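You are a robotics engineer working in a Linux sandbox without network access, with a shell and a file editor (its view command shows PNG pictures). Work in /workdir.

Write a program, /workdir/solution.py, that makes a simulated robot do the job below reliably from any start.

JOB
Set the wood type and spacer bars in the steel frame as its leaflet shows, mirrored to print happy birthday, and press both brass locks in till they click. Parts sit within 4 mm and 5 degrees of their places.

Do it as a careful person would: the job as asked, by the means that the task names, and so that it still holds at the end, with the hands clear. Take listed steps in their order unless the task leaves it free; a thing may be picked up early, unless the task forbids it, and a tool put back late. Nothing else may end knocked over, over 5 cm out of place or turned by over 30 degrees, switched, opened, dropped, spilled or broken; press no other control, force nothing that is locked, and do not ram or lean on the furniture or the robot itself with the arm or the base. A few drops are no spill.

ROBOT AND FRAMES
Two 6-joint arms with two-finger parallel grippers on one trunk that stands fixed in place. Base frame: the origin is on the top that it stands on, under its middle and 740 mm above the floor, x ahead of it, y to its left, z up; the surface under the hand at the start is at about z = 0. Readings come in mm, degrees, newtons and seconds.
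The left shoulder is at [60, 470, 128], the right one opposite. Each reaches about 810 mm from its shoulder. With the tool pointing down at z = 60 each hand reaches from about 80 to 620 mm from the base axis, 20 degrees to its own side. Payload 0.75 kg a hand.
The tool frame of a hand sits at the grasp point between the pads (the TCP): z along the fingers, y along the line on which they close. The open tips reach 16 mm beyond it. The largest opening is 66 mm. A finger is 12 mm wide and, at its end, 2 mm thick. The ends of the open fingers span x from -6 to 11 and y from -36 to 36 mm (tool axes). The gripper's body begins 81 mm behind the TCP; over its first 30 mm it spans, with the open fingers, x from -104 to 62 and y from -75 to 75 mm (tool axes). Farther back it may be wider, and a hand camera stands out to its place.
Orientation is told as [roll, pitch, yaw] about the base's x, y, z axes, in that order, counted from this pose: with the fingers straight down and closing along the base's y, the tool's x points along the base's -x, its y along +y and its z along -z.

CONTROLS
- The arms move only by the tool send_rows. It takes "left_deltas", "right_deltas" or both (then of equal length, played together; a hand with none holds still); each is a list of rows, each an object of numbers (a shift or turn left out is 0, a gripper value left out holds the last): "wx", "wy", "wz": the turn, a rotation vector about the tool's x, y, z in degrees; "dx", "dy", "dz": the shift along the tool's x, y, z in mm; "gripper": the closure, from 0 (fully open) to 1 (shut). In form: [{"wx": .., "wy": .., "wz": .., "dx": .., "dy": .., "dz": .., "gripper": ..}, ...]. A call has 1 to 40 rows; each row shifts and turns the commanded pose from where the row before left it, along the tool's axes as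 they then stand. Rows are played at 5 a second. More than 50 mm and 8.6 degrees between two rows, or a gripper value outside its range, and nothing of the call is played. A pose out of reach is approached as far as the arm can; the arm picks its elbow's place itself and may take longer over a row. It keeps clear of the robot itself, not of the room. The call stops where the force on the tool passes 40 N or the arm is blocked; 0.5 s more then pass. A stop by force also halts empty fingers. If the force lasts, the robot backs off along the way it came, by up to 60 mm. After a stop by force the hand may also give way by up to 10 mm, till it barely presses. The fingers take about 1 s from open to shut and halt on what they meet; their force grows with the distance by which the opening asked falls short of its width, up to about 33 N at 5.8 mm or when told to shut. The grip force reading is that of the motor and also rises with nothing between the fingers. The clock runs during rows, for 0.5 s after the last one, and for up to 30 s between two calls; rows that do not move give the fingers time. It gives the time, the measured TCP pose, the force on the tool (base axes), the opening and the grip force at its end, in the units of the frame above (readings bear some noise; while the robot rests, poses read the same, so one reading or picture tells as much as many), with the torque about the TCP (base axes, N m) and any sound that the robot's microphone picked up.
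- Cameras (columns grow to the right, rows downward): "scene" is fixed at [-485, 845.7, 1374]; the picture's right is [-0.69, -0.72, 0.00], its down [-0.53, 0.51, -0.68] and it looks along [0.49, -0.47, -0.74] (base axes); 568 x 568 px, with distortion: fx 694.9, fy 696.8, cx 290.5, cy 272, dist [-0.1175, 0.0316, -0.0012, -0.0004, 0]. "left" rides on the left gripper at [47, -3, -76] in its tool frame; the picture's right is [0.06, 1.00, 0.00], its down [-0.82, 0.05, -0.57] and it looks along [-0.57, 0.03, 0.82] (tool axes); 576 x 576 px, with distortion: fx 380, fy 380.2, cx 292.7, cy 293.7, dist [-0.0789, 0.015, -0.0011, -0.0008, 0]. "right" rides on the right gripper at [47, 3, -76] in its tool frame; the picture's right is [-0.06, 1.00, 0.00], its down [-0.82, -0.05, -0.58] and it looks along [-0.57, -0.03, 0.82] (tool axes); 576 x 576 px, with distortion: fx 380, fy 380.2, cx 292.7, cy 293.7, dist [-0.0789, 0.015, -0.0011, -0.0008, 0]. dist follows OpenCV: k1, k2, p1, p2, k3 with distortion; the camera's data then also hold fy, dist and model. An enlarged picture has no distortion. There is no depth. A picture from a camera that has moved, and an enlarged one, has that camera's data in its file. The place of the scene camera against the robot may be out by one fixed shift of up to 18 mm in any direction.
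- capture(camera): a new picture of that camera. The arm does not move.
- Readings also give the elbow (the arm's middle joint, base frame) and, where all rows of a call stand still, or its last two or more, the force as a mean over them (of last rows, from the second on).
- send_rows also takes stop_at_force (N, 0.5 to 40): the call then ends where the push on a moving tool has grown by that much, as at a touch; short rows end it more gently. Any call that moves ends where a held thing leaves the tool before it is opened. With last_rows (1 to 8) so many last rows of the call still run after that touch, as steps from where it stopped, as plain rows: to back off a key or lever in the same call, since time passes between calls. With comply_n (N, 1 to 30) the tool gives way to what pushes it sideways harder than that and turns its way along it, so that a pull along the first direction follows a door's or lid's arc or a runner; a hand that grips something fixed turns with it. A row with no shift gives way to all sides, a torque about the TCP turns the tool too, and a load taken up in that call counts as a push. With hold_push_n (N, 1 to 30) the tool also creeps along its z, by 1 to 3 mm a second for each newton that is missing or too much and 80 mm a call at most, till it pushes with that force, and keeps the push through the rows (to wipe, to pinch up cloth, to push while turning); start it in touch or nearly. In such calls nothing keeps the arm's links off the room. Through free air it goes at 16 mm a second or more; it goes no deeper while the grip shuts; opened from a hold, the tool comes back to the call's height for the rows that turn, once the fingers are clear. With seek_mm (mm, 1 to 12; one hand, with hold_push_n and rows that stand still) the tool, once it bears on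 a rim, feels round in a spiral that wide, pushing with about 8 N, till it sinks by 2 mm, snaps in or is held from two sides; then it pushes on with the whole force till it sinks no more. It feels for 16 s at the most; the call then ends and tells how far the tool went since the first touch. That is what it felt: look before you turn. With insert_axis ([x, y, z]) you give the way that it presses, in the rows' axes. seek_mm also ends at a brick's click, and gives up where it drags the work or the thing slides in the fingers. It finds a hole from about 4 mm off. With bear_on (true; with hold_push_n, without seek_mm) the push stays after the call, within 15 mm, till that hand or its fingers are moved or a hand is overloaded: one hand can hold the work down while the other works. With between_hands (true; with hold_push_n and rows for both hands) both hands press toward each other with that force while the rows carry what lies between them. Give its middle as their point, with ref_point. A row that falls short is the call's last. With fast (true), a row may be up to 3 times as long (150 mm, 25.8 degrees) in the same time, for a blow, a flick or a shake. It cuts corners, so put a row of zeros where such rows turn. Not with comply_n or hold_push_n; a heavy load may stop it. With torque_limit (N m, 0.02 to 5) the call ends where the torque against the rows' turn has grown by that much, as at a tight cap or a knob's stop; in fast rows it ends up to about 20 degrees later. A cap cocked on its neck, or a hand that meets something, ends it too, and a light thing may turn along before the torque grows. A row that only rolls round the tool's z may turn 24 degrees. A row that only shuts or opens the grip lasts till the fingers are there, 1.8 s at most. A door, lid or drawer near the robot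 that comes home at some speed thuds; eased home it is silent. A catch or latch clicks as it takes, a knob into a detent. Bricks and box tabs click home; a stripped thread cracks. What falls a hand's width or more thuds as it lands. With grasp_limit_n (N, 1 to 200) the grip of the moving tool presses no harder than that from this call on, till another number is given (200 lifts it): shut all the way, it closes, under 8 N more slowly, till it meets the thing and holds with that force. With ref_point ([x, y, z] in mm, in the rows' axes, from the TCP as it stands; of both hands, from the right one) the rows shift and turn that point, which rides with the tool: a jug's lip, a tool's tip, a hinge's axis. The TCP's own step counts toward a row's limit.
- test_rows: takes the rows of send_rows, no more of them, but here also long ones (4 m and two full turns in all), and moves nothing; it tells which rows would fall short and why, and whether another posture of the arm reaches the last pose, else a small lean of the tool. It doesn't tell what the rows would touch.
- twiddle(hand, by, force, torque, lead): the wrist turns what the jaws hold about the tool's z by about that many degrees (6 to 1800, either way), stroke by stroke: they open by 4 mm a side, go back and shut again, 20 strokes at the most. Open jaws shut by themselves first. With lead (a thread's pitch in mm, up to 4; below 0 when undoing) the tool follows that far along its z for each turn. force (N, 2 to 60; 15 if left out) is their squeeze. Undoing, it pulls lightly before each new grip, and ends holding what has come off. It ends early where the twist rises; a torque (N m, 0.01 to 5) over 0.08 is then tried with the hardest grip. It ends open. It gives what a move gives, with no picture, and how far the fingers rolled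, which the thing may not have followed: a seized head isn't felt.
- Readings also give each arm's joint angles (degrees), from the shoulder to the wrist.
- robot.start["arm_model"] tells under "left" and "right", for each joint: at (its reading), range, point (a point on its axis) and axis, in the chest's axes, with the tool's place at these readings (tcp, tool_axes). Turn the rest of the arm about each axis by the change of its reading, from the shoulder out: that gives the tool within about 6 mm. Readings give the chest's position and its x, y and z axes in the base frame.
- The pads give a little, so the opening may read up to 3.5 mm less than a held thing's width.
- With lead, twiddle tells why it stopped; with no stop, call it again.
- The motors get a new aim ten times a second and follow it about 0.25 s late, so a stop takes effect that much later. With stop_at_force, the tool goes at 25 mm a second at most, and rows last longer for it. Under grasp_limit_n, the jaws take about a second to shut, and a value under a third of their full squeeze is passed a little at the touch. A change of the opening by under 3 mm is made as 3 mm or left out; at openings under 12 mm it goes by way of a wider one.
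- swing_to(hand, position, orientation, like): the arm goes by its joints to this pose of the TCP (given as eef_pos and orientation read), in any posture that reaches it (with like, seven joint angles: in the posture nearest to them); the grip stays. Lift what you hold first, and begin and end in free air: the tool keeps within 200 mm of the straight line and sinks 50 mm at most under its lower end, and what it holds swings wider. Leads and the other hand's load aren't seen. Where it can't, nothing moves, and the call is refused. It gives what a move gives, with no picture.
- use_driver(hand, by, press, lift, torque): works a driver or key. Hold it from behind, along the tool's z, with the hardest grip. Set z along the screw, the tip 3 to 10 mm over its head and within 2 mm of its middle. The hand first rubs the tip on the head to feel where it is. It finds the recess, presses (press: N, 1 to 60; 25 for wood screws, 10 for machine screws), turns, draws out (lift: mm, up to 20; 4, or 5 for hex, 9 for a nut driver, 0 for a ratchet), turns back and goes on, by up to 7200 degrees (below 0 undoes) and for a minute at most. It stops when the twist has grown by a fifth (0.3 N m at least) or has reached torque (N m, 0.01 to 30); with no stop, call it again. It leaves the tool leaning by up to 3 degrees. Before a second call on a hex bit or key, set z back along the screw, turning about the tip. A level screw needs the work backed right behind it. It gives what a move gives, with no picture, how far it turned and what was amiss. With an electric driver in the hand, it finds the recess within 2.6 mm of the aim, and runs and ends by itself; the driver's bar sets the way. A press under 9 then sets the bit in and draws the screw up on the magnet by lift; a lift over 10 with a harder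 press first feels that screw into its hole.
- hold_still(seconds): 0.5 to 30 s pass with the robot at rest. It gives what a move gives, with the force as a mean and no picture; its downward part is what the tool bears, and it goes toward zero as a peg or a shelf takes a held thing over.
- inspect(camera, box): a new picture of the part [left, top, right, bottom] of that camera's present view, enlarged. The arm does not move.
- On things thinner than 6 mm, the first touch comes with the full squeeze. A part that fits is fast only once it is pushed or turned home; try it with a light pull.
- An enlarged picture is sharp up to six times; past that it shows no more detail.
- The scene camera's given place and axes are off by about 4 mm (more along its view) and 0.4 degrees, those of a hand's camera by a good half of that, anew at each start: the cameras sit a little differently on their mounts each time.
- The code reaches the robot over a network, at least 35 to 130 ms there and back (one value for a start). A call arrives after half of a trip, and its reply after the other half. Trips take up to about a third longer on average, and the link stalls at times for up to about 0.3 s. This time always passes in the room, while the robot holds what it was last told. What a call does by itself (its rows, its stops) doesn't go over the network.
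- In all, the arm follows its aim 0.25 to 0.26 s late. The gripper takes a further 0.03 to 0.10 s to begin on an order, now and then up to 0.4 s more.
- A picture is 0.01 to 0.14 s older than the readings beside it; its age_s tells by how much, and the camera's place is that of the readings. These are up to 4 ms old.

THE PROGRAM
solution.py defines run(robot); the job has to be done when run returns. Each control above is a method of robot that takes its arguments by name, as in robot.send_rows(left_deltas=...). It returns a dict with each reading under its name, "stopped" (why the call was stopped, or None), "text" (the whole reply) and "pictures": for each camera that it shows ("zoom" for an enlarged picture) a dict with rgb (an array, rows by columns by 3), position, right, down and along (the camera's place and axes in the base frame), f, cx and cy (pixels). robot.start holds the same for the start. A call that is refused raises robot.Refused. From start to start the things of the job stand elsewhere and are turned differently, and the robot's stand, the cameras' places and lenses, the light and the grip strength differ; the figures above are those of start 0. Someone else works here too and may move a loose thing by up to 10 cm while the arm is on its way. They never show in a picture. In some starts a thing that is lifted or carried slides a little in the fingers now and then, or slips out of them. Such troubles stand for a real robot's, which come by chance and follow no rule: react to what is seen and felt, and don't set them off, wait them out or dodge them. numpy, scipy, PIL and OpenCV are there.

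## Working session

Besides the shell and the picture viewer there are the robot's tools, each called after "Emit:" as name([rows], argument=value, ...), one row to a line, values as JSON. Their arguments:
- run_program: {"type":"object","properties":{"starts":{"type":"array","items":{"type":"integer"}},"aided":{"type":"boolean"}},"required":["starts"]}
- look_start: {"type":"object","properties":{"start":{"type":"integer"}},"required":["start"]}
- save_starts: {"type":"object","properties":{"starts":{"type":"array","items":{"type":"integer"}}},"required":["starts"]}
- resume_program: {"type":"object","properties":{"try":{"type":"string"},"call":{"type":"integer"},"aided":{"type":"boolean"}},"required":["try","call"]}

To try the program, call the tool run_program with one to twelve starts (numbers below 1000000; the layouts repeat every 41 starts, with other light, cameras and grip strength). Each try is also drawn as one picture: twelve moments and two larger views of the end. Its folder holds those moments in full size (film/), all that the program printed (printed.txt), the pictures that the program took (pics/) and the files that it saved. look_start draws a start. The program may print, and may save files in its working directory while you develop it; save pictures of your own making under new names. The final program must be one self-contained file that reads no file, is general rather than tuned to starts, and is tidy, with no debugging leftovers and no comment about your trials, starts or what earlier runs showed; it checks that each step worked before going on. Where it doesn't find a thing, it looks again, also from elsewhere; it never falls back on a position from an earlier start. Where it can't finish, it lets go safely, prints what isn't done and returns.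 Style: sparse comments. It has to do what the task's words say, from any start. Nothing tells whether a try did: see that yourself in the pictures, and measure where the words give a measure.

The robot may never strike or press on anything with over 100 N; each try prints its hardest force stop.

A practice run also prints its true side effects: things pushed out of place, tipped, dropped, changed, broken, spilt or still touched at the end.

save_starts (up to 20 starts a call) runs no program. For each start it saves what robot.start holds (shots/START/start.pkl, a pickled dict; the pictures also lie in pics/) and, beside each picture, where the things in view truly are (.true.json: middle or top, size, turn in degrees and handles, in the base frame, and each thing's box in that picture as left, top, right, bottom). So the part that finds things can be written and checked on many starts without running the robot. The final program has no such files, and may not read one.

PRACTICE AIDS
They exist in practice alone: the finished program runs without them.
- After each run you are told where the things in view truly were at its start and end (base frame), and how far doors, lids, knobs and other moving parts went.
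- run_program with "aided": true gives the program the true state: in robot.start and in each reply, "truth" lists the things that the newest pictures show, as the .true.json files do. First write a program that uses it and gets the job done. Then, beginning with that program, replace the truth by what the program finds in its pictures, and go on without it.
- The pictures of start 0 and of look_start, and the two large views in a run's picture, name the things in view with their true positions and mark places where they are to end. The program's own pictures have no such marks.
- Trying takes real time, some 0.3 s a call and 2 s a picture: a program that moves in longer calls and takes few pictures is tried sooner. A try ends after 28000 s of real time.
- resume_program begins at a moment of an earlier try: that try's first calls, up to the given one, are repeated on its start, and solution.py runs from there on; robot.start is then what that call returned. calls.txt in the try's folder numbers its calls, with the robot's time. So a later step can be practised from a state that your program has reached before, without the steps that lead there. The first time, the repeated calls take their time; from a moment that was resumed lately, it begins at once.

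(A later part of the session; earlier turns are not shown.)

Emit:
run_program(starts=[31,32,34,35,36,39,40,78,41,42,43,52])

```text
start 31: the program ran to its end; ended at 1546 s after 679 calls; force stops 18, the hardest at 48 N; side effects: none; picture: runs/031_start31/film.png
truly, at the start (base frame, mm): steel type frame middle [325.0, 0.0, 17.0], turned -90.0 degrees; flower block middle [493.0, 43.0, 21.0], turned -3.0 degrees; letter h block middle [272.0, -339.0, 21.0], turned 124.0 degrees; letter a block middle [205.0, 199.0, 21.0], turned 32.0 degrees; letter p block middle [317.0, -161.0, 21.0], turned 6.0 degrees; letter p block middle [286.0, 414.0, 17.0], turned -161.0 degrees; letter y block middle [308.0, -407.0, 19.0], turned -164.0 degrees; flower block middle [344.0, 214.0, 21.0], turned 3.0 degrees; letter b block middle [247.0, -245.0, 21.0], turned 37.0 degrees; letter i block middle [528.0, 244.0, 21.0], turned 0.0 degrees; letter r block middle [363.0, -358.0, 21.0], turned 162.0 degrees; letter t block middle [282.0, 220.0, 21.0], turned 95.0 degrees; letter h block middle [463.0, -374.0, 21.0], turned -110.0 degrees; letter d block middle [147.0, 278.0, 12.0], turned 105.0 degrees; letter a block middle [172.0, -154.0, 12.0], turned -176.0 degrees; letter y block middle [314.0, 308.0, 21.0], turned -23.0 degrees
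truly, at the end (base frame, mm): steel type frame middle [329.0, -7.0, 17.0], turned -89.0 degrees; flower block middle [362.0, -74.0, 25.0], turned -89.0 degrees; letter h block middle [310.0, -4.0, 25.0], turned 91.0 degrees; letter a block middle [361.0, -26.0, 25.0], turned -89.0 degrees; letter p block middle [361.0, 16.0, 25.0], turned -89.0 degrees; letter p block middle [361.0, -4.0, 25.0], turned -89.0 degrees; letter y block middle [361.0, 36.0, 25.0], turned -89.0 degrees; flower block middle [361.0, 60.0, 25.0], turned 91.0 degrees; letter t block middle [310.0, -25.0, 25.0], turned -89.0 degrees; letter h block middle [362.0, -49.0, 25.0], turned -89.0 degrees; letter d block middle [310.0, 18.0, 25.0], turned -89.0 degrees; letter a block middle [310.0, 41.0, 25.0], turned -89.0 degrees; letter y block middle [309.0, 64.0, 25.0], turned -89.0 degrees; spacer bar middle [336.0, -7.0, 21.0], turned -89.0 degrees; spacer bar middle [387.0, -7.0, 21.0], turned -89.0 degrees; spacer bar middle [286.0, -8.0, 22.0], turned -89.0 degrees
  STOP 500 stopped in row 3 (left hand): the force on the tool passed its limit at 45 N (the readings are from after the stop); the commanded pose is now the measured one
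Trying again: the arm was stopped
  STOP 508 stopped in row 4 (left hand): the force on the tool passed its limit at 46 N (the readings are from after the stop); the commanded pose is now the measured one
Trying again: the arm was stopped
  STOP 517 stopped in row 3 (left hand): the force on the tool passed its limit at 48 N (the readings are from after the stop); the commanded pose is now the measured one
Trying again: the arm was stopped
  STOP 527 stopped in row 3 (left hand): the force on the tool passed its limit at 46 N (the readings are from after the stop); the commanded pose is now the measured one
Trying again: the arm was stopped
== step 21 call 669 t 1525.3 cpu 176
<run_path>.Failure: a lock does not click

start 32: the program ran to its end; ended at 1346 s after 545 calls; force stops 0; side effects: none; picture: runs/031_start32/film.png
truly, at the start (base frame, mm): steel type frame middle [325.0, 0.0, 17.0], turned -90.0 degrees; flower block middle [339.0, 213.0, 21.0], turned 110.0 degrees; letter h block middle [295.0, -180.0, 21.0], turned -58.0 degrees; letter a block middle [227.0, 276.0, 21.0], turned -106.0 degrees; letter p block middle [373.0, -393.0, 21.0], turned -138.0 degrees; letter p block middle [211.0, 220.0, 21.0], turned -23.0 degrees; letter y block middle [206.0, -432.0, 10.0], turned -48.0 degrees; letter b block middle [193.0, -162.0, 21.0], turned -150.0 degrees; letter i block middle [390.0, 391.0, 21.0], turned 27.0 degrees; letter r block middle [359.0, -325.0, 21.0], turned 11.0 degrees; letter t block middle [133.0, 273.0, 12.0], turned 122.0 degrees; letter h block middle [444.0, -377.0, 21.0], turned -174.0 degrees; letter d block middle [261.0, 364.0, 21.0], turned -123.0 degrees; letter a block middle [98.0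, -238.0, 12.0], turned -52.0 degrees; letter y block middle [322.0, 271.0, 21.0], turned -89.0 degrees; spacer bar middle [397.0, 240.0, 17.0], turned -90.0 degrees
truly, at the end (base frame, mm): steel type frame middle [326.0, -1.0, 17.0], turned -90.0 degrees; flower block middle [358.0, 66.0, 25.0], turned -90.0 degrees; letter h block middle [307.0, 2.0, 25.0], turned 90.0 degrees; letter a block middle [307.0, 48.0, 25.0], turned -90.0 degrees; letter p block middle [358.0, 2.0, 25.0], turned -90.0 degrees; letter p block middle [358.0, 22.0, 25.0], turned -90.0 degrees; letter y block middle [307.0, 71.0, 25.0], turned -90.0 degrees; flower block middle [358.0, -68.0, 25.0], turned -90.0 degrees; letter b block middle [307.0, -72.0, 25.0], turned -90.0 degrees; letter i block middle [307.0, -56.0, 25.0], turned 90.0 degrees; letter r block middle [307.0, -39.0, 25.0], turned -90.0 degrees; letter t block middle [307.0, -19.0, 25.0], turned -90.0 degrees; letter h block middle [358.0, -43.0, 25.0], turned 90.0 degrees; letter d block middle [307.0, 25.0, 25.0], turned -90.0 degrees; letter a block middle [358.0, -20.0, 25.0], turned -90.0 degrees; letter y block middle [358.0, 42.0, 25.0], turned -90.0 degrees
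== step 21 call 537 t 1325.5 cpu 186
DONE t 1343.2 []

start 34: the program ran to its end; ended at 1282 s after 523 calls; force stops 0; side effects: none; picture: runs/031_start34/film.png
truly, at the start (base frame, mm): steel type frame middle [325.0, 0.0, 17.0], turned -90.0 degrees; flower block middle [500.0, 11.0, 21.0], turned 25.0 degrees; letter h block middle [259.0, -353.0, 21.0], turned -87.0 degrees; letter a block middle [117.0, 175.0, 12.0], turned -175.0 degrees; letter p block middle [497.0, -161.0, 21.0], turned -94.0 degrees; letter p block middle [63.0, 227.0, 12.0], turned -163.0 degrees; letter y block middle [68.0, -198.0, 12.0], turned -17.0 degrees; flower block middle [526.0, 256.0, 21.0], turned -92.0 degrees; letter b block middle [118.0, -34.0, 12.0], turned 5.0 degrees; letter i block middle [349.0, 312.0, 21.0], turned 132.0 degrees; letter r block middle [449.0, -187.0, 21.0], turned -164.0 degrees; letter t block middle [245.0, 398.0, 21.0], turned -109.0 degrees; letter h block middle [314.0, -213.0, 21.0], turned 38.0 degrees; letter d block middle [252.0, 226.0, 21.0], turned 58.0 degrees; letter a block middle [253.0, -221.0, 21.0], turned -4.0 degrees; letter y block middle [343.0, 370.0, 21.0], turned 54.0 degrees
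truly, at the end (base frame, mm): steel type frame middle [326.0, 0.0, 17.0], turned -90.0 degrees; flower block middle [358.0, 66.0, 25.0], turned 90.0 degrees; letter h block middle [358.0, -43.0, 25.0], turned 90.0 degrees; letter a block middle [358.0, -20.0, 25.0], turned -90.0 degrees; letter p block middle [358.0, 22.0, 25.0], turned -90.0 degrees; letter p block middle [358.0, 2.0, 25.0], turned -90.0 degrees; letter y block middle [307.0, 70.0, 25.0], turned -90.0 degrees; flower block middle [358.0, -68.0, 25.0], turned -90.0 degrees; letter b block middle [307.0, -72.0, 25.0], turned -90.0 degrees; letter i block middle [307.0, -55.0, 25.0], turned -90.0 degrees; letter r block middle [307.0, -38.0, 25.0], turned -90.0 degrees; letter t block middle [307.0, -18.0, 25.0], turned -90.0 degrees; letter h block middle [307.0, 3.0, 25.0], turned -90.0 degrees; letter d block middle [307.0, 25.0, 25.0], turned -90.0 degrees; letter a block middle [307.0, 48.0, 25.0], turned -90.0 degrees; letter y block middle [358.0, 42.0, 25.0], turned -90.0 degrees
== step 21 call 514 t 1259.4 cpu 156
DONE t 1279.4 []

start 35: the program ran to its end; ended at 1651 s after 698 calls; force stops 17, the hardest at 49 N; side effects: none; picture: runs/031_start35/film.png
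truly, at the start (base frame, mm): steel type frame middle [325.0, 0.0, 17.0], turned -90.0 degrees; flower block middle [440.0, 203.0, 21.0], turned -89.0 degrees; letter h block middle [180.0, -188.0, 17.0], turned 69.0 degrees; letter a block middle [209.0, 218.0, 21.0], turned 48.0 degrees; letter p block middle [411.0, -172.0, 21.0], turned 102.0 degrees; letter p block middle [272.0, 186.0, 21.0], turned 106.0 degrees; letter y block middle [265.0, -322.0, 21.0], turned 29.0 degrees; flower block middle [322.0, 329.0, 21.0], turned -93.0 degrees; letter b block middle [126.0, -168.0, 12.0], turned 48.0 degrees; letter i block middle [475.0, 108.0, 21.0], turned 129.0 degrees; letter r block middle [503.0, -136.0, 21.0], turned 167.0 degrees; letter t block middle [288.0, 382.0, 21.0], turned 167.0 degrees; letter h block middle [353.0, -208.0, 21.0], turned 50.0 degrees; letter d block middle [237.0, 385.0, 21.0], turned 143.0 degrees; letter a block middle [311.0, -321.0, 21.0], turned 11.0 degrees; letter y block middle [336.0, 155.0, 21.0], turned -136.0 degrees
truly, at the end (base frame, mm): steel type frame middle [329.0, -1.0, 17.0], turned -90.0 degrees; flower block middle [361.0, -69.0, 25.0], turned 90.0 degrees; letter h block middle [361.0, -44.0, 25.0], turned -90.0 degrees; letter a block middle [361.0, -21.0, 25.0], turned -90.0 degrees; letter p block middle [361.0, 1.0, 25.0], turned -90.0 degrees; letter p block middle [361.0, 21.0, 25.0], turned -90.0 degrees; letter y block middle [310.0, 70.0, 25.0], turned -90.0 degrees; flower block middle [361.0, 66.0, 25.0], turned 90.0 degrees; letter b block middle [310.0, -73.0, 25.0], turned -90.0 degrees; letter i block middle [310.0, -56.0, 25.0], turned 90.0 degrees; letter r block middle [310.0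, -39.0, 25.0], turned -90.0 degrees; letter t block middle [310.0, -19.0, 25.0], turned -90.0 degrees; letter h block middle [310.0, 2.0, 25.0], turned -90.0 degrees; letter d block middle [310.0, 24.0, 25.0], turned -90.0 degrees; letter a block middle [310.0, 47.0, 25.0], turned -90.0 degrees; letter y block middle [361.0, 41.0, 25.0], turned -90.0 degrees
Trying again: a lock does not click
Trying again: a lock does not click
  STOP 518 stopped in row 4 (right hand): the force on the tool passed its limit at 43 N (the readings are from after the stop); the commanded pose is now the measured one
Trying again: the arm was stopped
  STOP 526 stopped in row 5 (right hand): the force on the tool passed its limit at 40 N (the readings are from after the stop); the commanded pose is now the measured one
Trying again: the arm was stopped
  STOP 534 stopped in row 4 (right hand): the force on the tool passed its limit at 43 N (the readings are from after the stop); the commanded pose is now the measured one
Trying again: the arm was stopped
== step 20 call 691 t 1638.6 cpu 165
<run_path>.Failure: the arm was stopped

start 36: the program ran to its end; ended at 3139 s after 1221 calls; force stops 4, the hardest at 46 N; side effects: none; picture: runs/031_start36/film.png
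truly, at the start (base frame, mm): steel type frame middle [325.0, 0.0, 17.0], turned -90.0 degrees; flower block middle [456.0, 132.0, 21.0], turned 107.0 degrees; letter h block middle [281.0, -372.0, 21.0], turned 82.0 degrees; letter a block middle [125.0, 169.0, 12.0], turned 92.0 degrees; letter p block middle [469.0, -95.0, 21.0], turned -69.0 degrees; letter p block middle [119.0, -63.0, 12.0], turned -75.0 degrees; letter y block middle [272.0, -261.0, 21.0], turned 71.0 degrees; flower block middle [347.0, 162.0, 21.0], turned 163.0 degrees; letter b block middle [221.0, -217.0, 21.0], turned 70.0 degrees; letter i block middle [337.0, 215.0, 21.0], turned -113.0 degrees; letter r block middle [423.0, -260.0, 21.0], turned 152.0 degrees; letter t block middle [78.0, 168.0, 12.0], turned -15.0 degrees; letter h block middle [428.0, -342.0, 21.0], turned -135.0 degrees; letter d block middle [257.0, 362.0, 21.0], turned -31.0 degrees; letter a block middle [135.0, -241.0, 12.0], turned -21.0 degrees; letter y block middle [402.0, 410.0, 18.0], turned 137.0 degrees
truly, at the end (base frame, mm): steel type frame middle [377.0, 122.0, 17.0], turned -113.0 degrees; flower block middle [381.0, 47.0, 25.0], turned 67.0 degrees; letter h block middle [390.0, 70.0, 25.0], turned -113.0 degrees; letter a block middle [399.0, 92.0, 25.0], turned -113.0 degrees; letter p block middle [415.0, 130.0, 25.0], turned -113.0 degrees; letter p block middle [408.0, 112.0, 25.0], turned -113.0 degrees; letter y block middle [387.0, 195.0, 25.0], turned -113.0 degrees; flower block middle [432.0, 171.0, 25.0], turned -113.0 degrees; letter b block middle [332.0, 64.0, 25.0], turned -113.0 degrees; letter i block middle [339.0, 79.0, 25.0], turned -113.0 degrees; letter r block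 middle [345.0, 95.0, 25.0], turned -113.0 degrees; letter t block middle [353.0, 114.0, 25.0], turned -113.0 degrees; letter h block middle [361.0, 133.0, 25.0], turned 67.0 degrees; letter d block middle [370.0, 153.0, 25.0], turned -113.0 degrees; letter a block middle [378.0, 174.0, 25.0], turned -113.0 degrees; letter y block middle [423.0, 149.0, 25.0], turned -113.0 degrees
Trying again: the frame is not where it was
Trying again: the frame is not where it was
Trying again: the frame is not where it was
Trying again: the frame is not where it was
Trying again: the frame is not where it was
Trying again: the frame is not where it was
Trying again: the frame is not where it was
Trying again: the frame is not where it was
== step 20 call 1215 t 3127.5 cpu 441
<run_path>.Failure: the arm was stopped

start 39: the program ran to its end; ended at 1727 s after 733 calls; force stops 17, the hardest at 51 N; side effects: type lock2 is still touched; picture: runs/031_start39/film.png
truly, at the start (base frame, mm): steel type frame middle [325.0, 0.0, 17.0], turned -90.0 degrees; flower block middle [520.0, 253.0, 21.0], turned -164.0 degrees; letter h block middle [285.0, -147.0, 21.0], turned 9.0 degrees; letter a block middle [290.0, 398.0, 21.0], turned -163.0 degrees; letter p block middle [453.0, -166.0, 21.0], turned 15.0 degrees; letter p block middle [200.0, 215.0, 21.0], turned -24.0 degrees; letter y block middle [231.0, -383.0, 21.0], turned -67.0 degrees; flower block middle [339.0, 296.0, 21.0], turned -178.0 degrees; letter b block middle [117.0, -160.0, 12.0], turned 0.0 degrees; letter i block middle [484.0, -108.0, 21.0], turned -158.0 degrees; letter r block middle [356.0, -264.0, 21.0], turned -146.0 degrees; letter t block middle [267.0, 287.0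, 21.0], turned 102.0 degrees; letter h block middle [475.0, -373.0, 21.0], turned -108.0 degrees; letter d block middle [101.0, 311.0, 12.0], turned -39.0 degrees; letter a block middle [299.0, -421.0, 12.0], turned 134.0 degrees; letter y block middle [391.0, 360.0, 21.0], turned -9.0 degrees
truly, at the end (base frame, mm): steel type frame middle [329.0, 1.0, 17.0], turned -90.0 degrees; flower block middle [361.0, -67.0, 25.0], turned 90.0 degrees; letter a block middle [361.0, -19.0, 25.0], turned -90.0 degrees; letter p block middle [361.0, 23.0, 25.0], turned -90.0 degrees; letter p block middle [361.0, 3.0, 25.0], turned -90.0 degrees; letter y block middle [311.0, 72.0, 25.0], turned -90.0 degrees; flower block middle [362.0, 67.0, 25.0], turned -90.0 degrees; letter b block middle [310.0, -71.0, 25.0], turned -90.0 degrees; letter i block middle [310.0, -54.0, 25.0], turned -90.0 degrees; letter r block middle [310.0, -37.0, 25.0], turned -90.0 degrees; letter t block middle [310.0, -17.0, 25.0], turned -90.0 degrees; letter h block middle [310.0, 4.0, 25.0], turned 90.0 degrees; letter d block middle [310.0, 26.0, 25.0], turned -90.0 degrees; letter a block middle [310.0, 49.0, 25.0], turned -90.0 degrees; letter y block middle [361.0, 43.0, 25.0], turned -90.0 degrees; spacer bar middle [336.0, 0.0, 21.0], turned -90.0 degrees
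Trying again: the bar does not go in
Trying again: a lock does not click
Trying again: a lock does not click
  STOP 562 stopped in row 3 (right hand): the force on the tool passed its limit at 51 N (the readings are from after the stop); the commanded pose is now the measured one
Trying again: the arm was stopped
  STOP 569 stopped in row 5 (right hand): the force on the tool passed its limit at 41 N (the readings are from after the stop); the commanded pose is now the measured one
Trying again: the arm was stopped
  STOP 577 stopped in row 3 (right hand): the force on the tool passed its limit at 45 N (the readings are from after the stop); the commanded pose is now the measured one
== step 20 call 725 t 1713.2 cpu 195
<run_path>.Failure: the arm was stopped

start 40: the program ran to its end; ended at 778 s after 328 calls; force stops 0; side effects: none; picture: runs/031_start40/film.png
truly, at the start (base frame, mm): steel type frame middle [325.0, -50.0, 17.0], turned -90.0 degrees; flower block middle [431.0, 259.0, 21.0], turned -39.0 degrees; letter h block middle [160.0, -136.0, 11.0], turned -9.0 degrees; letter a block middle [213.0, 304.0, 21.0], turned -83.0 degrees; letter p block middle [494.0, -400.0, 21.0], turned -44.0 degrees; letter p block middle [204.0, 248.0, 21.0], turned -9.0 degrees; letter y block middle [272.0, -396.0, 21.0], turned 65.0 degrees; flower block middle [411.0, 319.0, 21.0], turned -25.0 degrees; letter b block middle [69.0, -295.0, 12.0], turned -58.0 degrees; letter i block middle [314.0, 291.0, 21.0], turned -20.0 degrees; letter r block middle [478.0, -233.0, 21.0], turned 117.0 degrees; letter t block middle [136.0, 212.0, 12.0], turned -9.0 degrees; letter h block middle [327.0, -428.0, 21.0], turned -149.0 degrees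; letter d block middle [296.0, 340.0, 21.0], turned 128.0 degrees; letter a block middle [53.0, -120.0, 12.0], turned -17.0 degrees; letter y block middle [322.0, 221.0, 21.0], turned -89.0 degrees
truly, at the end (base frame, mm): steel type frame middle [325.0, -50.0, 17.0], turned -90.0 degrees; flower block middle [358.0, -118.0, 25.0], turned -90.0 degrees; letter h block middle [160.0, -136.0, 11.0], turned -9.0 degrees; letter a block middle [213.0, 304.0, 21.0], turned -83.0 degrees; letter p block middle [358.0, -28.0, 25.0], turned -90.0 degrees; letter p block middle [358.0, -48.0, 25.0], turned -90.0 degrees; letter y block middle [365.0, -161.0, 27.0], turned 1.0 degrees; flower block middle [358.0, 17.0, 25.0], turned 90.0 degrees; letter b block middle [69.0, -295.0, 12.0], turned -58.0 degrees; letter i block middle [314.0, 291.0, 21.0], turned -20.0 degrees; letter r block middle [478.0, -233.0, 21.0], turned 117.0 degrees; letter t block middle [136.0, 212.0, 12.0], turned -9.0 degrees; letter h block middle [358.0, -93.0, 25.0], turned 90.0 degrees; letter d block middle [296.0, 340.0, 21.0], turned 128.0 degrees; letter a block middle [358.0, -70.0, 25.0], turned -90.0 degrees; letter y block middle [358.0, -8.0, 25.0], turned -90.0 degrees
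  STOP 166 stopped in row 11 (right hand): the held thing left the tool; the commanded pose is now the measured one
Trying again: the Y slipped out of the hand
  STOP 182 stopped in row 10 (left hand): the held thing left the tool; the commanded pose is now the measured one
Trying again: the Y slipped out of the hand
  STOP 234 stopped in row 6 (left hand): the held thing left the tool; the commanded pose is now the measured one
  SOUND 234 heard thud
Trying again: the bar slipped out of the hand
Trying again: the bar does not stand as it should
== step 8 call 328 t 778.0 cpu 152
<run_path>.Failure: the bar lies amiss in the frame and cannot be gripped

start 78: the program ran to its end; ended at 1400 s after 578 calls; force stops 0; side effects: none; picture: runs/031_start78/film.png
truly, at the start (base frame, mm): steel type frame middle [275.0, 0.0, 17.0], turned -90.0 degrees; flower block middle [286.0, 226.0, 21.0], turned -89.0 degrees; letter h block middle [250.0, -316.0, 21.0], turned 53.0 degrees; letter a block middle [248.0, 318.0, 21.0], turned -45.0 degrees; letter p block middle [286.0, -261.0, 21.0], turned -88.0 degrees; letter p block middle [44.0, 224.0, 12.0], turned 62.0 degrees; letter y block middle [132.0, -158.0, 17.0], turned -94.0 degrees; flower block middle [372.0, 373.0, 21.0], turned -92.0 degrees; letter b block middle [42.0, -198.0, 12.0], turned 71.0 degrees; letter i block middle [296.0, 399.0, 21.0], turned -44.0 degrees; letter r block middle [454.0, -204.0, 21.0], turned 99.0 degrees; letter t block middle [90.0, 273.0, 12.0], turned -67.0 degrees; letter h block middle [391.0, -244.0, 21.0], turned -31.0 degrees; letter d block middle [132.0, 186.0, 17.0], turned 90.0 degrees; letter a block middle [225.0, -368.0, 21.0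], turned -48.0 degrees; letter y block middle [330.0, 126.0, 21.0], turned 80.0 degrees
truly, at the end (base frame, mm): steel type frame middle [276.0, -1.0, 17.0], turned -90.0 degrees; flower block middle [308.0, 66.0, 25.0], turned 90.0 degrees; letter h block middle [257.0, 2.0, 25.0], turned -90.0 degrees; letter a block middle [257.0, 47.0, 25.0], turned -90.0 degrees; letter p block middle [308.0, 21.0, 25.0], turned -90.0 degrees; letter p block middle [308.0, 1.0, 25.0], turned -90.0 degrees; letter y block middle [308.0, 41.0, 25.0], turned -90.0 degrees; flower block middle [308.0, -69.0, 25.0], turned 90.0 degrees; letter b block middle [257.0, -72.0, 25.0], turned -90.0 degrees; letter i block middle [257.0, -56.0, 25.0], turned 90.0 degrees; letter r block middle [257.0, -39.0, 25.0], turned -90.0 degrees; letter t block middle [257.0, -18.0, 25.0], turned -90.0 degrees; letter h block middle [308.0, -44.0, 25.0], turned -90.0 degrees; letter d block middle [257.0, 25.0, 25.0], turned -90.0 degrees; letter a block middle [308.0, -21.0, 25.0], turned -90.0 degrees; letter y block middle [257.0, 69.0, 25.0], turned -90.0 degrees
  STOP 411 stopped in row 6 (right hand): the held thing left the tool; the commanded pose is now the measured one
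Trying again: the H slipped out of the hand
Trying again: a bar does not lie as it should
Trying again: the stray bar was not caught
== step 17 call 578 t 1400.2 cpu 229
<run_path>.Failure: the bar lies amiss in the frame and cannot be gripped

start 41: the program ran to its end; ended at 1320 s after 529 calls; force stops 0; side effects: none; picture: runs/031_start41/film.png
truly, at the start (base frame, mm): steel type frame middle [325.0, 0.0, 17.0], turned -90.0 degrees; flower block middle [470.0, -24.0, 21.0], turned 157.0 degrees; letter h block middle [214.0, -128.0, 21.0], turned -82.0 degrees; letter a block middle [279.0, 426.0, 12.0], turned -93.0 degrees; letter p block middle [479.0, -337.0, 21.0], turned 104.0 degrees; letter p block middle [295.0, -131.0, 21.0], turned 142.0 degrees; letter y block middle [196.0, -232.0, 21.0], turned 42.0 degrees; flower block middle [482.0, 107.0, 21.0], turned -151.0 degrees; letter b block middle [247.0, -213.0, 21.0], turned -87.0 degrees; letter i block middle [330.0, 380.0, 21.0], turned -34.0 degrees; letter r block middle [439.0, -222.0, 21.0], turned 151.0 degrees; letter t block middle [155.0, 201.0, 12.0], turned -92.0 degrees; letter h block middle [493.0, 41.0, 21.0], turned 61.0 degrees; letter d block middle [136.0, 304.0, 12.0], turned -80.0 degrees; letter a block middle [124.0, -134.0, 12.0], turned 67.0 degrees; letter y block middle [378.0, 390.0, 21.0], turned 46.0 degrees
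truly, at the end (base frame, mm): steel type frame middle [326.0, 0.0, 17.0], turned -90.0 degrees; flower block middle [358.0, 66.0, 25.0], turned 90.0 degrees; letter h block middle [358.0, -43.0, 25.0], turned 90.0 degrees; letter a block middle [307.0, 48.0, 25.0], turned -90.0 degrees; letter p block middle [358.0, 2.0, 25.0], turned -90.0 degrees; letter p block middle [358.0, 22.0, 25.0], turned -90.0 degrees; letter y block middle [307.0, 70.0, 25.0], turned -90.0 degrees; flower block middle [358.0, -68.0, 25.0], turned 90.0 degrees; letter b block middle [307.0, -72.0, 25.0], turned -90.0 degrees; letter i block middle [307.0, -55.0, 25.0], turned 90.0 degrees; letter r block middle [307.0, -38.0, 25.0], turned -90.0 degrees; letter t block middle [307.0, -18.0, 25.0], turned -90.0 degrees; letter h block middle [307.0, 3.0, 25.0], turned 90.0 degrees; letter d block middle [307.0, 25.0, 25.0], turned -90.0 degrees; letter a block middle [358.0, -20.0, 25.0], turned -90.0 degrees; letter y block middle [358.0, 42.0, 25.0], turned -90.0 degrees
== step 21 call 520 t 1297.7 cpu 176
DONE t 1317.9 []

start 42: the program ran to its end; ended at 1776 s after 686 calls; force stops 0; side effects: none; picture: runs/031_start42/film.png
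truly, at the start (base frame, mm): steel type frame middle [325.0, 0.0, 17.0], turned -90.0 degrees; flower block middle [495.0, 111.0, 21.0], turned -96.0 degrees; letter h block middle [226.0, -286.0, 21.0], turned 58.0 degrees; letter a block middle [255.0, 411.0, 17.0], turned -177.0 degrees; letter p block middle [444.0, -205.0, 21.0], turned 153.0 degrees; letter p block middle [233.0, 332.0, 21.0], turned 84.0 degrees; letter y block middle [166.0, -175.0, 10.0], turned 174.0 degrees; flower block middle [469.0, 200.0, 21.0], turned 30.0 degrees; letter b block middle [285.0, -256.0, 21.0], turned -129.0 degrees; letter i block middle [502.0, -135.0, 21.0], turned 64.0 degrees; letter r block middle [488.0, -55.0, 21.0], turned 51.0 degrees; letter h block middle [439.0, -124.0, 21.0], turned -89.0 degrees; letter d block middle [198.0, 393.0, 21.0], turned 34.0 degrees; letter a block middle [302.0, -313.0, 21.0], turned 102.0 degrees; letter y block middle [344.0, 288.0, 21.0], turned 15.0 degrees; spacer bar middle [397.0, 240.0, 17.0], turned -90.0 degrees
truly, at the end (base frame, mm): steel type frame middle [326.0, -1.0, 17.0], turned -90.0 degrees; flower block middle [358.0, -69.0, 25.0], turned 90.0 degrees; letter h block middle [307.0, 3.0, 25.0], turned -90.0 degrees; letter a block middle [358.0, -20.0, 25.0], turned -90.0 degrees; letter p block middle [358.0, 21.0, 25.0], turned -90.0 degrees; letter p block middle [358.0, 1.0, 25.0], turned -90.0 degrees; letter y block middle [307.0, 71.0, 25.0], turned -90.0 degrees; flower block middle [358.0, 66.0, 25.0], turned -90.0 degrees; letter b block middle [307.0, -72.0, 25.0], turned -90.0 degrees; letter i block middle [307.0, -55.0, 25.0], turned -90.0 degrees; letter r block middle [307.0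, -39.0, 25.0], turned -90.0 degrees; letter t block middle [307.0, -18.0, 25.0], turned -90.0 degrees; letter h block middle [358.0, -44.0, 25.0], turned 90.0 degrees; letter d block middle [307.0, 25.0, 25.0], turned -90.0 degrees; letter a block middle [307.0, 48.0, 25.0], turned -90.0 degrees; letter y block middle [358.0, 42.0, 25.0], turned -90.0 degrees
Trying again: a bar does not lie as it should
Trying again: the stray bar was not caught
  STOP 96 stopped in row 10 (left hand): the held thing left the tool; the commanded pose is now the measured one
Trying again: the arm was stopped
== step 21 call 678 t 1755.4 cpu 233
DONE t 1773.3 []

start 43: the program ran to its end; ended at 1696 s after 691 calls; force stops 0; side effects: none; picture: runs/031_start43/film.png
truly, at the start (base frame, mm): steel type frame middle [325.0, 50.0, 17.0], turned -90.0 degrees; flower block middle [476.0, 151.0, 21.0], turned 120.0 degrees; letter h block middle [159.0, -131.0, 11.0], turned -161.0 degrees; letter a block middle [74.0, 222.0, 12.0], turned 3.0 degrees; letter p block middle [339.0, -178.0, 21.0], turned -101.0 degrees; letter p block middle [234.0, 432.0, 21.0], turned -66.0 degrees; letter y block middle [230.0, -95.0, 21.0], turned -5.0 degrees; flower block middle [500.0, 237.0, 21.0], turned -168.0 degrees; letter b block middle [237.0, -328.0, 21.0], turned -143.0 degrees; letter i block middle [425.0, 430.0, 21.0], turned -175.0 degrees; letter r block middle [408.0, -329.0, 21.0], turned 130.0 degrees; letter t block middle [193.0, 371.0, 21.0], turned 132.0 degrees; letter h block middle [339.0, -259.0, 21.0], turned -81.0 degrees; letter d block middle [243.0, 314.0, 21.0], turned 148.0 degrees; letter a block middle [306.0, -338.0, 21.0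], turned 110.0 degrees; letter y block middle [342.0, 204.0, 21.0], turned 50.0 degrees
truly, at the end (base frame, mm): steel type frame middle [326.0, 49.0, 17.0], turned -90.0 degrees; flower block middle [358.0, -18.0, 25.0], turned 90.0 degrees; letter h block middle [307.0, 52.0, 25.0], turned -90.0 degrees; letter a block middle [358.0, 30.0, 25.0], turned -90.0 degrees; letter p block middle [358.0, 52.0, 25.0], turned -90.0 degrees; letter p block middle [358.0, 72.0, 25.0], turned -90.0 degrees; letter y block middle [307.0, 121.0, 25.0], turned -90.0 degrees; flower block middle [358.0, 116.0, 25.0], turned 90.0 degrees; letter b block middle [307.0, -22.0, 25.0], turned -90.0 degrees; letter i block middle [307.0, -6.0, 25.0], turned -90.0 degrees; letter r block middle [307.0, 11.0, 25.0], turned -90.0 degrees; letter t block middle [307.0, 32.0, 25.0], turned -90.0 degrees; letter h block middle [358.0, 7.0, 25.0], turned 90.0 degrees; letter d block middle [307.0, 75.0, 25.0], turned -90.0 degrees; letter a block middle [307.0, 99.0, 25.0], turned -90.0 degrees; letter y block middle [358.0, 92.0, 25.0], turned -90.0 degrees
  STOP 88 stopped in row 8 (left hand): the held thing left the tool; the commanded pose is now the measured one
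Trying again: the flower slipped out of the hand
  STOP 281 stopped in row 1 (right hand): the held thing left the tool; the commanded pose is now the measured one
Trying again: the Y slipped out of the hand
Trying again: a bar does not lie as it should
  STOP 642 stopped in row 6 (right hand): the held thing left the tool; the commanded pose is now the measured one
Trying again: the lock slipped out of the hand
== step 21 call 683 t 1678.9 cpu 262
DONE t 1693.4 []

start 52: the program ran to its end; ended at 397 s after 232 calls; force stops 0; side effects: none; picture: runs/031_start52/film.png
truly, at the start (base frame, mm): steel type frame middle [275.0, 0.0, 17.0], turned -90.0 degrees; flower block middle [321.0, 352.0, 21.0], turned 85.0 degrees; letter h block middle [19.0, -101.0, 12.0], turned 170.0 degrees; letter a block middle [188.0, 241.0, 21.0], turned 83.0 degrees; letter p block middle [422.0, -66.0, 21.0], turned -70.0 degrees; letter p block middle [218.0, 291.0, 21.0], turned -142.0 degrees; letter y block middle [186.0, -382.0, 21.0], turned 1.0 degrees; flower block middle [276.0, 411.0, 17.0], turned -178.0 degrees; letter b block middle [161.0, -243.0, 21.0], turned 73.0 degrees; letter i block middle [461.0, 221.0, 21.0], turned -9.0 degrees; letter r block middle [447.0, -174.0, 21.0], turned -23.0 degrees; letter t block middle [233.0, 375.0, 21.0], turned -160.0 degrees; letter h block middle [273.0, -226.0, 21.0], turned -179.0 degrees; letter d block middle [130.0, 194.0, 17.0], turned -80.0 degrees; letter a block middle [197.0, -329.0, 21.0], turned -86.0 degrees; letter y block middle [271.0, 342.0, 21.0], turned -2.0 degrees
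truly, at the end (base frame, mm): steel type frame middle [275.0, 0.0, 17.0], turned -90.0 degrees; flower block middle [321.0, 352.0, 21.0], turned 85.0 degrees; letter h block middle [19.0, -101.0, 12.0], turned 170.0 degrees; letter a block middle [188.0, 241.0, 21.0], turned 83.0 degrees; letter p block middle [422.0, -66.0, 21.0], turned -70.0 degrees; letter y block middle [186.0, -382.0, 21.0], turned 1.0 degrees; flower block middle [276.0, 411.0, 17.0], turned -178.0 degrees; letter b block middle [161.0, -243.0, 21.0], turned 73.0 degrees; letter i block middle [461.0, 221.0, 21.0], turned -9.0 degrees; letter r block middle [447.0, -174.0, 21.0], turned -23.0 degrees; letter t block middle [233.0, 375.0, 21.0], turned -160.0 degrees; letter h block middle [273.0, -226.0, 21.0], turned -179.0 degrees; letter d block middle [129.0, 194.0, 17.0], turned -80.0 degrees; letter a block middle [197.0, -329.0, 21.0], turned -86.0 degrees; letter y block middle [271.0, 342.0, 21.0], turned -2.0 degrees; spacer bar middle [347.0, 2.0, 32.0], turned -89.0 degrees
Trying again: the frame is not where it was
Trying again: the frame is not where it was
Trying again: the frame is not where it was
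Trying again: the frame is not where it was
Trying again: the frame is not where it was
Trying again: the frame is not where it was
Trying again: the frame is not where it was
Trying again: the frame is not where it was
== step 1 call 226 t 387.8 cpu 92
<run_path>.Failure: the frame is not where it was
```

```bash
cd /workdir/w
for s in 31 35 39; do echo "#### $s"; awk '/FAULT 2/,0' ../runs/031_start$s/log.txt | grep -v "inspect" | cut -c1-150 | head -62; done
```

```text
#### 31
FAULT 2 (-5, 0, 12, 0)
  [410] sight F [328.5  -4.    9.2   0.   -0.1  -0.1] G [-0.2  0.   0.2] pad [  0.1 -35.1   5.4] q0.78
      [-5.  0. 18. -0.  0. -0.] -> [-5.6 -0.  19.3  0.1 -0.1 -0.1] 
      [-5.  0. 12. -0.  0. -0.] -> [-6.5  0.2 14.2  0.1  0.   0.1] 
== step 18 call 414 t 1009.2 cpu 158
  [416] sight F [328.8  -4.1   9.2  -0.    0.2  -0.2] None
      meas bar True [-1.1  0.9  0.1] q0.66 slide 1.5
  [418] sight F [328.9  -3.8   8.6   0.1   0.3  -0.2] None
      [-42.3 -59.8  15.6] -> [-42.3 -55.5  25.2] [-0.8, -2.0, 6.0]
      [-42.3  60.2  15.6] -> [-42.6  63.1  24.1] [-1.9, -2.9, 6.1]
  [424] stroke 2 right [22. 21.]
== step 18 call 424 t 1033.9 cpu 159
  [431] pick right True open 44.0/45.0 tilt -46 q [  -0.   21.  102.   60.   53. -104.] rest [ 278.9 -193.5   20. ]
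  [442] pick right True open 12.5/13.0 tilt 25 q [ 62.  17.  98. -14.  85. -41.] 
  [444] sight F [328.3  -3.3   9.3  -0.1  -0.   -0.2] G [ 0.3  3.1 -0.5] pad [ 0.  -1.2  7.7] q0.74
      [-3.  -4.  10.5 -9.  -0.  -0. ] -> [-2.5 -3.7 10.  -9.1 -0.1 -0.1] 
      [ 4. -4.  9. -9. -0. -0.] -> [ 3.5 -4.9  8.9 -9.  -0.2  0.2] 
      [ 3.  -4.   3.5 -9.  -0.  -0. ] -> [ 2.2 -4.7  6.  -8.7  0.   0.1] 
      [ 3.   5.   2.5 -9.  -0.  -0. ] -> [ 2.4  0.5  1.8 -9.5  0.3  0. ] 
      [ 2.  4. -0. -3. -0.  0.] -> [ 2.   0.5  1.2 -3.1  0.2  0.1] 
      [ 0.5  1.5 -2.5 -0.  -0.   0. ] -> [ 2.1  0.1  1.   0.3 -0.1  0.1] 
  [453] sight F [327.9  -4.    8.1  -0.1  -0.1  -0.1] None
      meas lock True [ 0.4  0.2 -0.3] q0.80 
== step 19 call 453 t 1107.2 cpu 165
  [459] pick right True open 44.0/45.0 tilt 35 q [  41.   22.   95.  -15.   29. -154.] rest [ 278.9 -193.5   20. ]
  [470] pick right True open 12.5/13.0 tilt 25 q [ 59.  18.  94. -10.  89. -32.] 
  [472] sight F [328.4  -3.7   9.5  -0.1  -0.   -0.5] G [-0.1 -0.8  0.4] pad [ 0.2  1.1 10.1] q0.74
      [-3.  -4.  10.5 -9.   0.  -0. ] -> [-1.4 -5.2 10.4 -9.  -0.1  0. ] 
      [ 4. -4.  9. -9.  0. -0.] -> [ 2.9 -4.   7.7 -9.1 -0.   0.2] 
      [ 3.  -4.   3.5 -9.   0.  -0. ] -> [ 1.6 -2.8  4.7 -8.7 -0.1  0.2] 
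      [ 3.   5.   2.5 -9.   0.  -0. ] -> [ 3.   1.4  2.  -9.9  0.2  0.2] 
      [ 2.  4. -0. -3. -0. -0.] -> [ 3.2  1.8  2.2 -3.3 -0.1  0. ] 
      [ 0.5  1.5 -2.5  0.  -0.  -0. ] -> [ 3.4  1.7  2.4  0.2 -0.4 -0.1] 
  [483] sight F [328.7  -2.8   9.4  -0.1   0.2  -0.3] None
      meas lock True [ 2.9  0.  -0.7] q0.80 
== step 20 call 483 t 1181.9 cpu 170
  [485] sight F [328.7  -3.3   8.7  -0.    0.   -0.4] None
      [-62.5 -41.3  14.5] -> [-61.9 -39.6  28.3] [-2.1, -5.8, 14.3]
  SOUND 490 heard snap
      [-62.5 -41.3   6.5] -> [-61.1 -38.1  27.2] [-4.7, -9.3, 20.7]
== step 21 call 491 t 1199.7 cpu 170
  [494] sight F [328.3  -2.8   8.3  -0.1   0.1  -0.3] None
      [-60.1  43.5  14.5] -> [-58.6  41.4  27.1] [-2.4, 4.5, 9.3]
      [-60.1  43.5   6.5] -> [-58.3  40.7  27.2] [-4.3, 6.3, 18.6]
      [-60.1  43.5  -0.5] -> [-57.5  39.3  27.6] [-4.2, 9.5, 27.1]
  STOP 500 stopped in row 3 (left hand): the force on the tool passed its limit at 45 N (the readings are from after the stop); the commanded pose is 
Trying again: the arm was stopped
== step 21 call 501 t 1220.6 cpu 171
  [503] sight F [328.5  -2.8   8.3  -0.    0.1  -0.3] None
      [-60.1  43.5  14.5] -> [-59.2  41.   27.1] [-2.8, 5.2, 11.9]
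      [-60.1  43.5   6.5] -> [-58.1  38.7  27. ] [-2.3, 7.1, 18.7]
      [-60.1  43.5  -0.5] -> [-56.8  37.8  27.3] [-3.8, 10.2, 26.9]
  STOP 508 stopped in row 4 (left hand): the force on the tool passed its limit at 46 N (the readings are from after the stop); the commanded pose is 
Trying again: the arm was stopped
== step 21 call 509 t 1235.2 cpu 171
  [511] sight F [328.5  -4.3   8.7  -0.   -0.   -0.2] None
      [-60.1  43.5  14.5] -> [-60.4  41.5  26.7] [-0.8, 3.3, 11.3]
      [-60.1  43.5   6.5] -> [-60.1  41.1  26.6] [-4.9, 9.3, 18.4]
      [-60.1  43.5  -0.5] -> [-59.6  39.9  26.6] [-5.7, 12.4, 26.7]
  STOP 517 stopped in row 3 (left hand): the force on the tool passed its limit at 48 N (the readings are from after the stop); the commanded pose is 
Trying again: the arm was stopped
== step 21 call 518 t 1250.9 cpu 171
#### 35
FAULT 2 (7, 0, 22, 0)
  [410] sight F [323.6  -5.7   8.7  -0.   -0.   -0.6] G [ 1.3 -1.8  0.5] pad [  0.5 -34.1   4.6] q0.79
      [ 7.  0. 28. -0. -0. -0.] -> [ 7.2  0.3 28.3  0.1 -0.1  0.1] 
      [ 7.  0. 22. -0. -0. -0.] -> [ 6.8  1.  25.7  0.5 -0.2  0.1] 
== step 18 call 414 t 1021.0 cpu 137
  [416] sight F [323.1  -4.4   9.3  -0.1   0.2  -0.4] None
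      meas bar True [-1.   0.9  0.2] q0.65 slide 1.5
  [418] sight F [323.3  -5.2   8.8   0.1   0.5  -0.3] None
      [-42.2 -59.8  15.6] -> [-42.9 -59.3  21.1] [-2.1, -1.0, 3.2]
      [-42.2  60.2  15.6] -> [-41.5  62.1  21.1] [-0.6, -1.5, 1.6]
  [423] stroke 2 right [18.  18.1]
== step 18 call 423 t 1044.5 cpu 138
  [429] pick right True open 44.1/45.0 tilt 41 q [  3.  10. 116.  48.  64.  61.] rest [ 300.5 -193.2   20. ]
  [439] pick right True open 12.3/13.0 tilt 25 q [ 59.  17.  96. -15.  85. -43.] 
  [441] sight F [324.1  -3.3   8.4   0.   -0.1  -0.5] G [ 0.1  0.1 -0. ] pad [1.  1.6 9.2] q0.83
      [-3.  -4.  10.5 -9.   0.   0. ] -> [-3.4 -4.1 11.9 -8.7 -0.2  0.2] 
      [ 4. -4.  9. -9.  0.  0.] -> [ 2.5 -4.2  9.3 -8.8  0.   0.5] 
      [ 3.  -4.   3.5 -9.   0.   0. ] -> [ 3.4 -2.9  6.  -8.5 -0.2  0.3] 
      [ 3.   5.   2.5 -9.   0.   0. ] -> [ 3.6  0.1  3.6 -9.7  0.1  0.1] 
      [ 2.  4. -0. -3.  0. -0.] -> [ 3.6 -0.7  1.2 -3.5 -0.1  0.1] 
      [ 0.5  1.5 -2.5 -0.   0.  -0. ] -> [ 3.6 -0.6  1.2  0.1 -0.4  0. ] 
  [450] sight F [322.8  -4.5   8.5  -0.   -0.1  -0.4] None
      meas lock True [2.8 0.9 2.8] q0.50 
== step 19 call 450 t 1117.0 cpu 142
  [456] pick right True open 21.0/22.0 tilt 17 q [ 14.  50.  41.   9. 107. -12.] rest [ 300.5 -193.2   15.5]
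  [467] pick right True open 44.1/45.0 tilt 40 q [ 69.  18. 104. -35.  79. -54.] rest [ 300.5 -193.2   20. ]
  [477] pick right True open 12.3/13.0 tilt 25 q [ 59.  17.  96. -15.  85. -44.] 
  [479] sight F [323.2  -4.3   9.5  -0.1  -0.1  -0.4] G [ 0.1 -3.6 -0.1] pad [1.  0.6 8.6] q0.83
      [-3.  -4.  10.5 -9.  -0.   0. ] -> [-2.4 -2.5 11.6 -8.7 -0.1  0. ] 
      [ 4. -4.  9. -9. -0.  0.] -> [ 3.2 -4.4 10.2 -9.   0.1  0.3] 
      [ 3.  -4.   3.5 -9.  -0.   0. ] -> [ 3.3 -3.2  3.8 -8.7 -0.   0.1] 
      [ 3.   5.   2.5 -9.  -0.   0. ] -> [ 3.6  2.1  3.7 -9.2  0.3  0.1] 
      [ 2.  4.  0. -3. -0.  0.] -> [ 3.7  1.5  1.6 -3.2 -0.1 -0.1] 
      [ 0.5  1.5 -2.5  0.  -0.   0. ] -> [ 3.6  1.3 -0.   0.1 -0.4 -0.1] 
  [488] sight F [323.7  -3.6   9.4  -0.2   0.1  -0.5] None
      meas lock False [0. 0. 0.] q0.40 
  [490] sight F [323.6  -4.2   9.4  -0.2   0.1  -0.5] None
      meas lock True [ 3.  -0.6  0.4] q0.63 
== step 20 call 490 t 1228.3 cpu 152
  [492] sight F [323.4  -3.7   8.7  -0.   -0.   -0.4] None
      [-58.3 -42.7  14.5] -> [-57.  -40.3  24.3] [-0.6, -1.7, 7.1]
      [-58.3 -42.7   6.5] -> [-56.6 -39.7  24. ] [-2.7, -6.7, 17.3]
      [-58.3 -42.7  -0.5] -> [-56.4 -39.4  24. ] [-6.3, -12.9, 28.2]
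      [-58.3 -42.7  -6.5] -> [-54.9 -36.6  23.6] [-6.0, -12.4, 31.4]
  [500] sight F [323.2  -3.6   9.5  -0.2   0.1  -0.5] None
Trying again: a lock does not click
== step 20 call 500 t 1250.6 cpu 153
  [502] sight F [323.7  -3.7   8.6   0.   -0.   -0.5] None
      [-58.2 -42.9  14.5] -> [-56.4 -39.4  24.4] [-0.8, -0.4, 4.8]
      [-58.2 -42.9   6.5] -> [-56.1 -38.9  24. ] [-1.9, -5.5, 16.6]
      [-58.2 -42.9  -0.5] -> [-56.  -38.8  23.9] [-6.4, -13.9, 25.3]
      [-58.2 -42.9  -6.5] -> [-54.2 -35.5  24. ] [-6.7, -13.6, 28.4]
  [511] sight F [323.4  -2.8   9.4  -0.1   0.1  -0.6] None
Trying again: a lock does not click
== step 20 call 511 t 1274.0 cpu 153
  [513] sight F [323.8  -2.7   8.8  -0.    0.   -0.4] None
      [-58.3 -43.6  14.5] -> [-57.2 -40.8  24.2] [-1.9, -1.4, 7.8]
      [-58.3 -43.6   6.5] -> [-55.7 -38.9  24. ] [-2.7, -4.3, 15.8]
      [-58.3 -43.6  -0.5] -> [-55.7 -38.   23.8] [-5.1, -10.3, 25.4]
  STOP 518 stopped in row 4 (right hand): the force on the tool passed its limit at 43 N (the readings are from after the stop); the commanded pose is
Trying again: the arm was stopped
== step 20 call 519 t 1290.0 cpu 154
#### 39
FAULT 2 (-12, 0, 12, 3)
  [444] sight F [325.8  -2.1   8.9  -0.   -0.   -0.5] G [ 0.3 -1.   0.2] pad [  0.1 -34.1   5. ] q0.77
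      [-12.   0.  18.  -0.  -0.   3.] -> [-10.3  -0.   18.    0.1  -0.1   2.8] 
      [-12.   0.  12.  -0.  -0.   3.] -> [-11.3  -0.1  12.9   0.2   0.1   2.7] 
== step 18 call 448 t 1103.7 cpu 159
  [450] sight F [326.   -2.1   9.    0.1   0.1  -0.4] None
      meas bar True [-1.   1.1  0.1] q0.63 slide 1.5
  [452] sight F [326.8  -2.2   8.7  -0.    0.2  -0.5] None
      [-42.2 -59.8  15.6] -> [-40.5 -56.4  24.9] [-2.5, -3.2, 8.3]
      [-42.2  60.2  15.6] -> [-40.4  63.3  25.3] [0.1, 0.5, 3.9]
  [457] stroke 2 right [21.8 22.3]
== step 18 call 457 t 1127.4 cpu 159
  [464] pick left True open 44.0/45.0 tilt -15 q [47. 50. 39.  3. 77. -5.] rest [278.7 181.7  15.5]
  [475] pick left True open 44.0/45.0 tilt 40 q [ 42.  31.  83.  19. 104.  25.] rest [278.7 181.7  20. ]
  [485] pick left True open 12.4/13.0 tilt 25 q [ 59.  20.  92. -11.  91. -27.] 
  [487] sight F [326.4  -2.1   9.4   0.1  -0.1  -0.5] G [-0.7  0.3 -0.8] pad [1.1 0.1 8.7] q0.86
      [-3.   4.  10.5  9.  -0.   0. ] -> [-3.6  5.7 10.4  9.1  0.1  0.1] 
      [ 4.  4.  9.  9. -0.  0.] -> [ 2.7  5.4  9.3  9.1 -0.  -0.1] 
      [ 3.   4.   3.5  9.  -0.   0. ] -> [ 3.   4.9  4.6  9.1 -0.   0.1] 
      [ 3.  -5.   2.5  9.  -0.   0. ] -> [ 3.4 -1.8  2.7  9.5  0.2  0.1] 
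      [ 2. -4.  0.  3. -0.  0.] -> [ 3.6 -1.5  1.8  3.3  0.   0.1] 
      [ 0.5 -1.5 -2.5 -0.  -0.   0. ] -> [ 3.7 -1.2  2.1 -0.3 -0.3  0.2] 
  [496] sight F [326.3  -2.3   9.4   0.2  -0.1  -0.5] None
      meas lock True [ 3.3 -0.5  0.4] q0.73 
== step 19 call 496 t 1227.4 cpu 167
  [503] pick right True open 44.0/45.0 tilt -1 q [20. 26. 81. -0. 72.  4.] rest [ 278.7 -193.3   15.5]
  [514] pick right True open 44.0/45.0 tilt 39 q [ 42.  29.  86.  17. 100.  27.] rest [ 278.7 -193.3   20. ]
  [524] pick right True open 12.4/13.0 tilt 25 q [ 62.  17.  97. -17.  84. -37.] 
  [526] sight F [326.   -1.2  10.   -0.2   0.   -0.4] G [ 0.5 -2.6 -0.6] pad [ 0.   0.6 11.1] q0.74
      [-3.  -4.  10.5 -9.   0.  -0. ] -> [-2.7 -3.  11.3 -8.7 -0.1  0. ] 
      [ 4. -4.  9. -9.  0. -0.] -> [ 3.9 -4.7  9.8 -9.   0.1  0.2] 
      [ 3.  -4.   3.5 -9.   0.  -0. ] -> [ 3.1 -4.3  4.2 -9.1 -0.1  0.2] 
      [ 3.   5.   2.5 -9.   0.  -0. ] -> [ 4.4  1.   3.8 -9.5  0.   0.1] 
      [ 2.  4. -0. -3.  0.  0.] -> [ 4.3  0.4  1.6 -3.3 -0.   0. ] 
      [ 0.5  1.5 -2.5 -0.  -0.   0. ] -> [ 4.3  0.3  1.   0.1 -0.2 -0. ] 
  [535] sight F [326.3   0.   10.7  -0.3  -0.1  -0.5] None
      meas lock True [ 2.2 -0.5  4.3] q0.48 
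== step 20 call 535 t 1339.8 cpu 182
  [537] sight F [326.4  -1.8   9.1  -0.   -0.   -0.5] None
      [-59.9 -44.3  14.5] -> [-58.8 -41.8  27.1] [-1.1, -4.8, 11.1]
      [-59.9 -44.3   6.5] -> [-58.6 -41.2  27. ] [-4.3, -8.8, 19.9]
      [-59.9 -44.3  -0.5] -> [-58.  -41.   27.1] [-7.4, -15.6, 26.8]
      [-59.9 -44.3  -6.5] -> [-55.7 -36.7  27.1] [-5.4, -12.3, 31.3]
  [545] sight F [326.4  -1.6   9.1   0.1   0.1  -0.5] None
Trying again: a lock does not click
== step 20 call 545 t 1361.5 cpu 183
  [547] sight F [326.4  -1.1   9.1   0.   -0.   -0.5] None
      [-59.2 -43.5  14.5] -> [-59.1 -41.7  27.1] [-2.2, -5.5, 9.6]
      [-59.2 -43.5   6.5] -> [-58.4 -40.7  26.9] [-4.1, -10.0, 19.7]
      [-59.2 -43.5  -0.5] -> [-56.8 -39.4  27.1] [-4.9, -13.3, 28.2]
      [-59.2 -43.5  -6.5] -> [-54.6 -36.   26.9] [-5.3, -13.2, 31.6]
  [555] sight F [326.4  -0.9   9.3   0.    0.1  -0.6] None
Trying again: a lock does not click
== step 20 call 555 t 1383.3 cpu 184
  [557] sight F [326.5  -1.1   9.    0.   -0.   -0.6] None
      [-58.9 -43.4  14.5] -> [-58.5 -41.6  27.3] [-3.6, -5.2, 11.1]
      [-58.9 -43.4   6.5] -> [-58.3 -40.8  26.9] [-5.0, -10.3, 19.8]
      [-58.9 -43.4  -0.5] -> [-56.7 -38.4  26.9] [-5.2, -12.0, 29.1]
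  STOP 562 stopped in row 3 (right hand): the force on the tool passed its limit at 51 N (the readings are from after the stop); the commanded pose is
Trying again: the arm was stopped
== step 20 call 563 t 1398.5 cpu 184
  [565] sight F [326.7  -1.    9.    0.   -0.   -0.8] None
```

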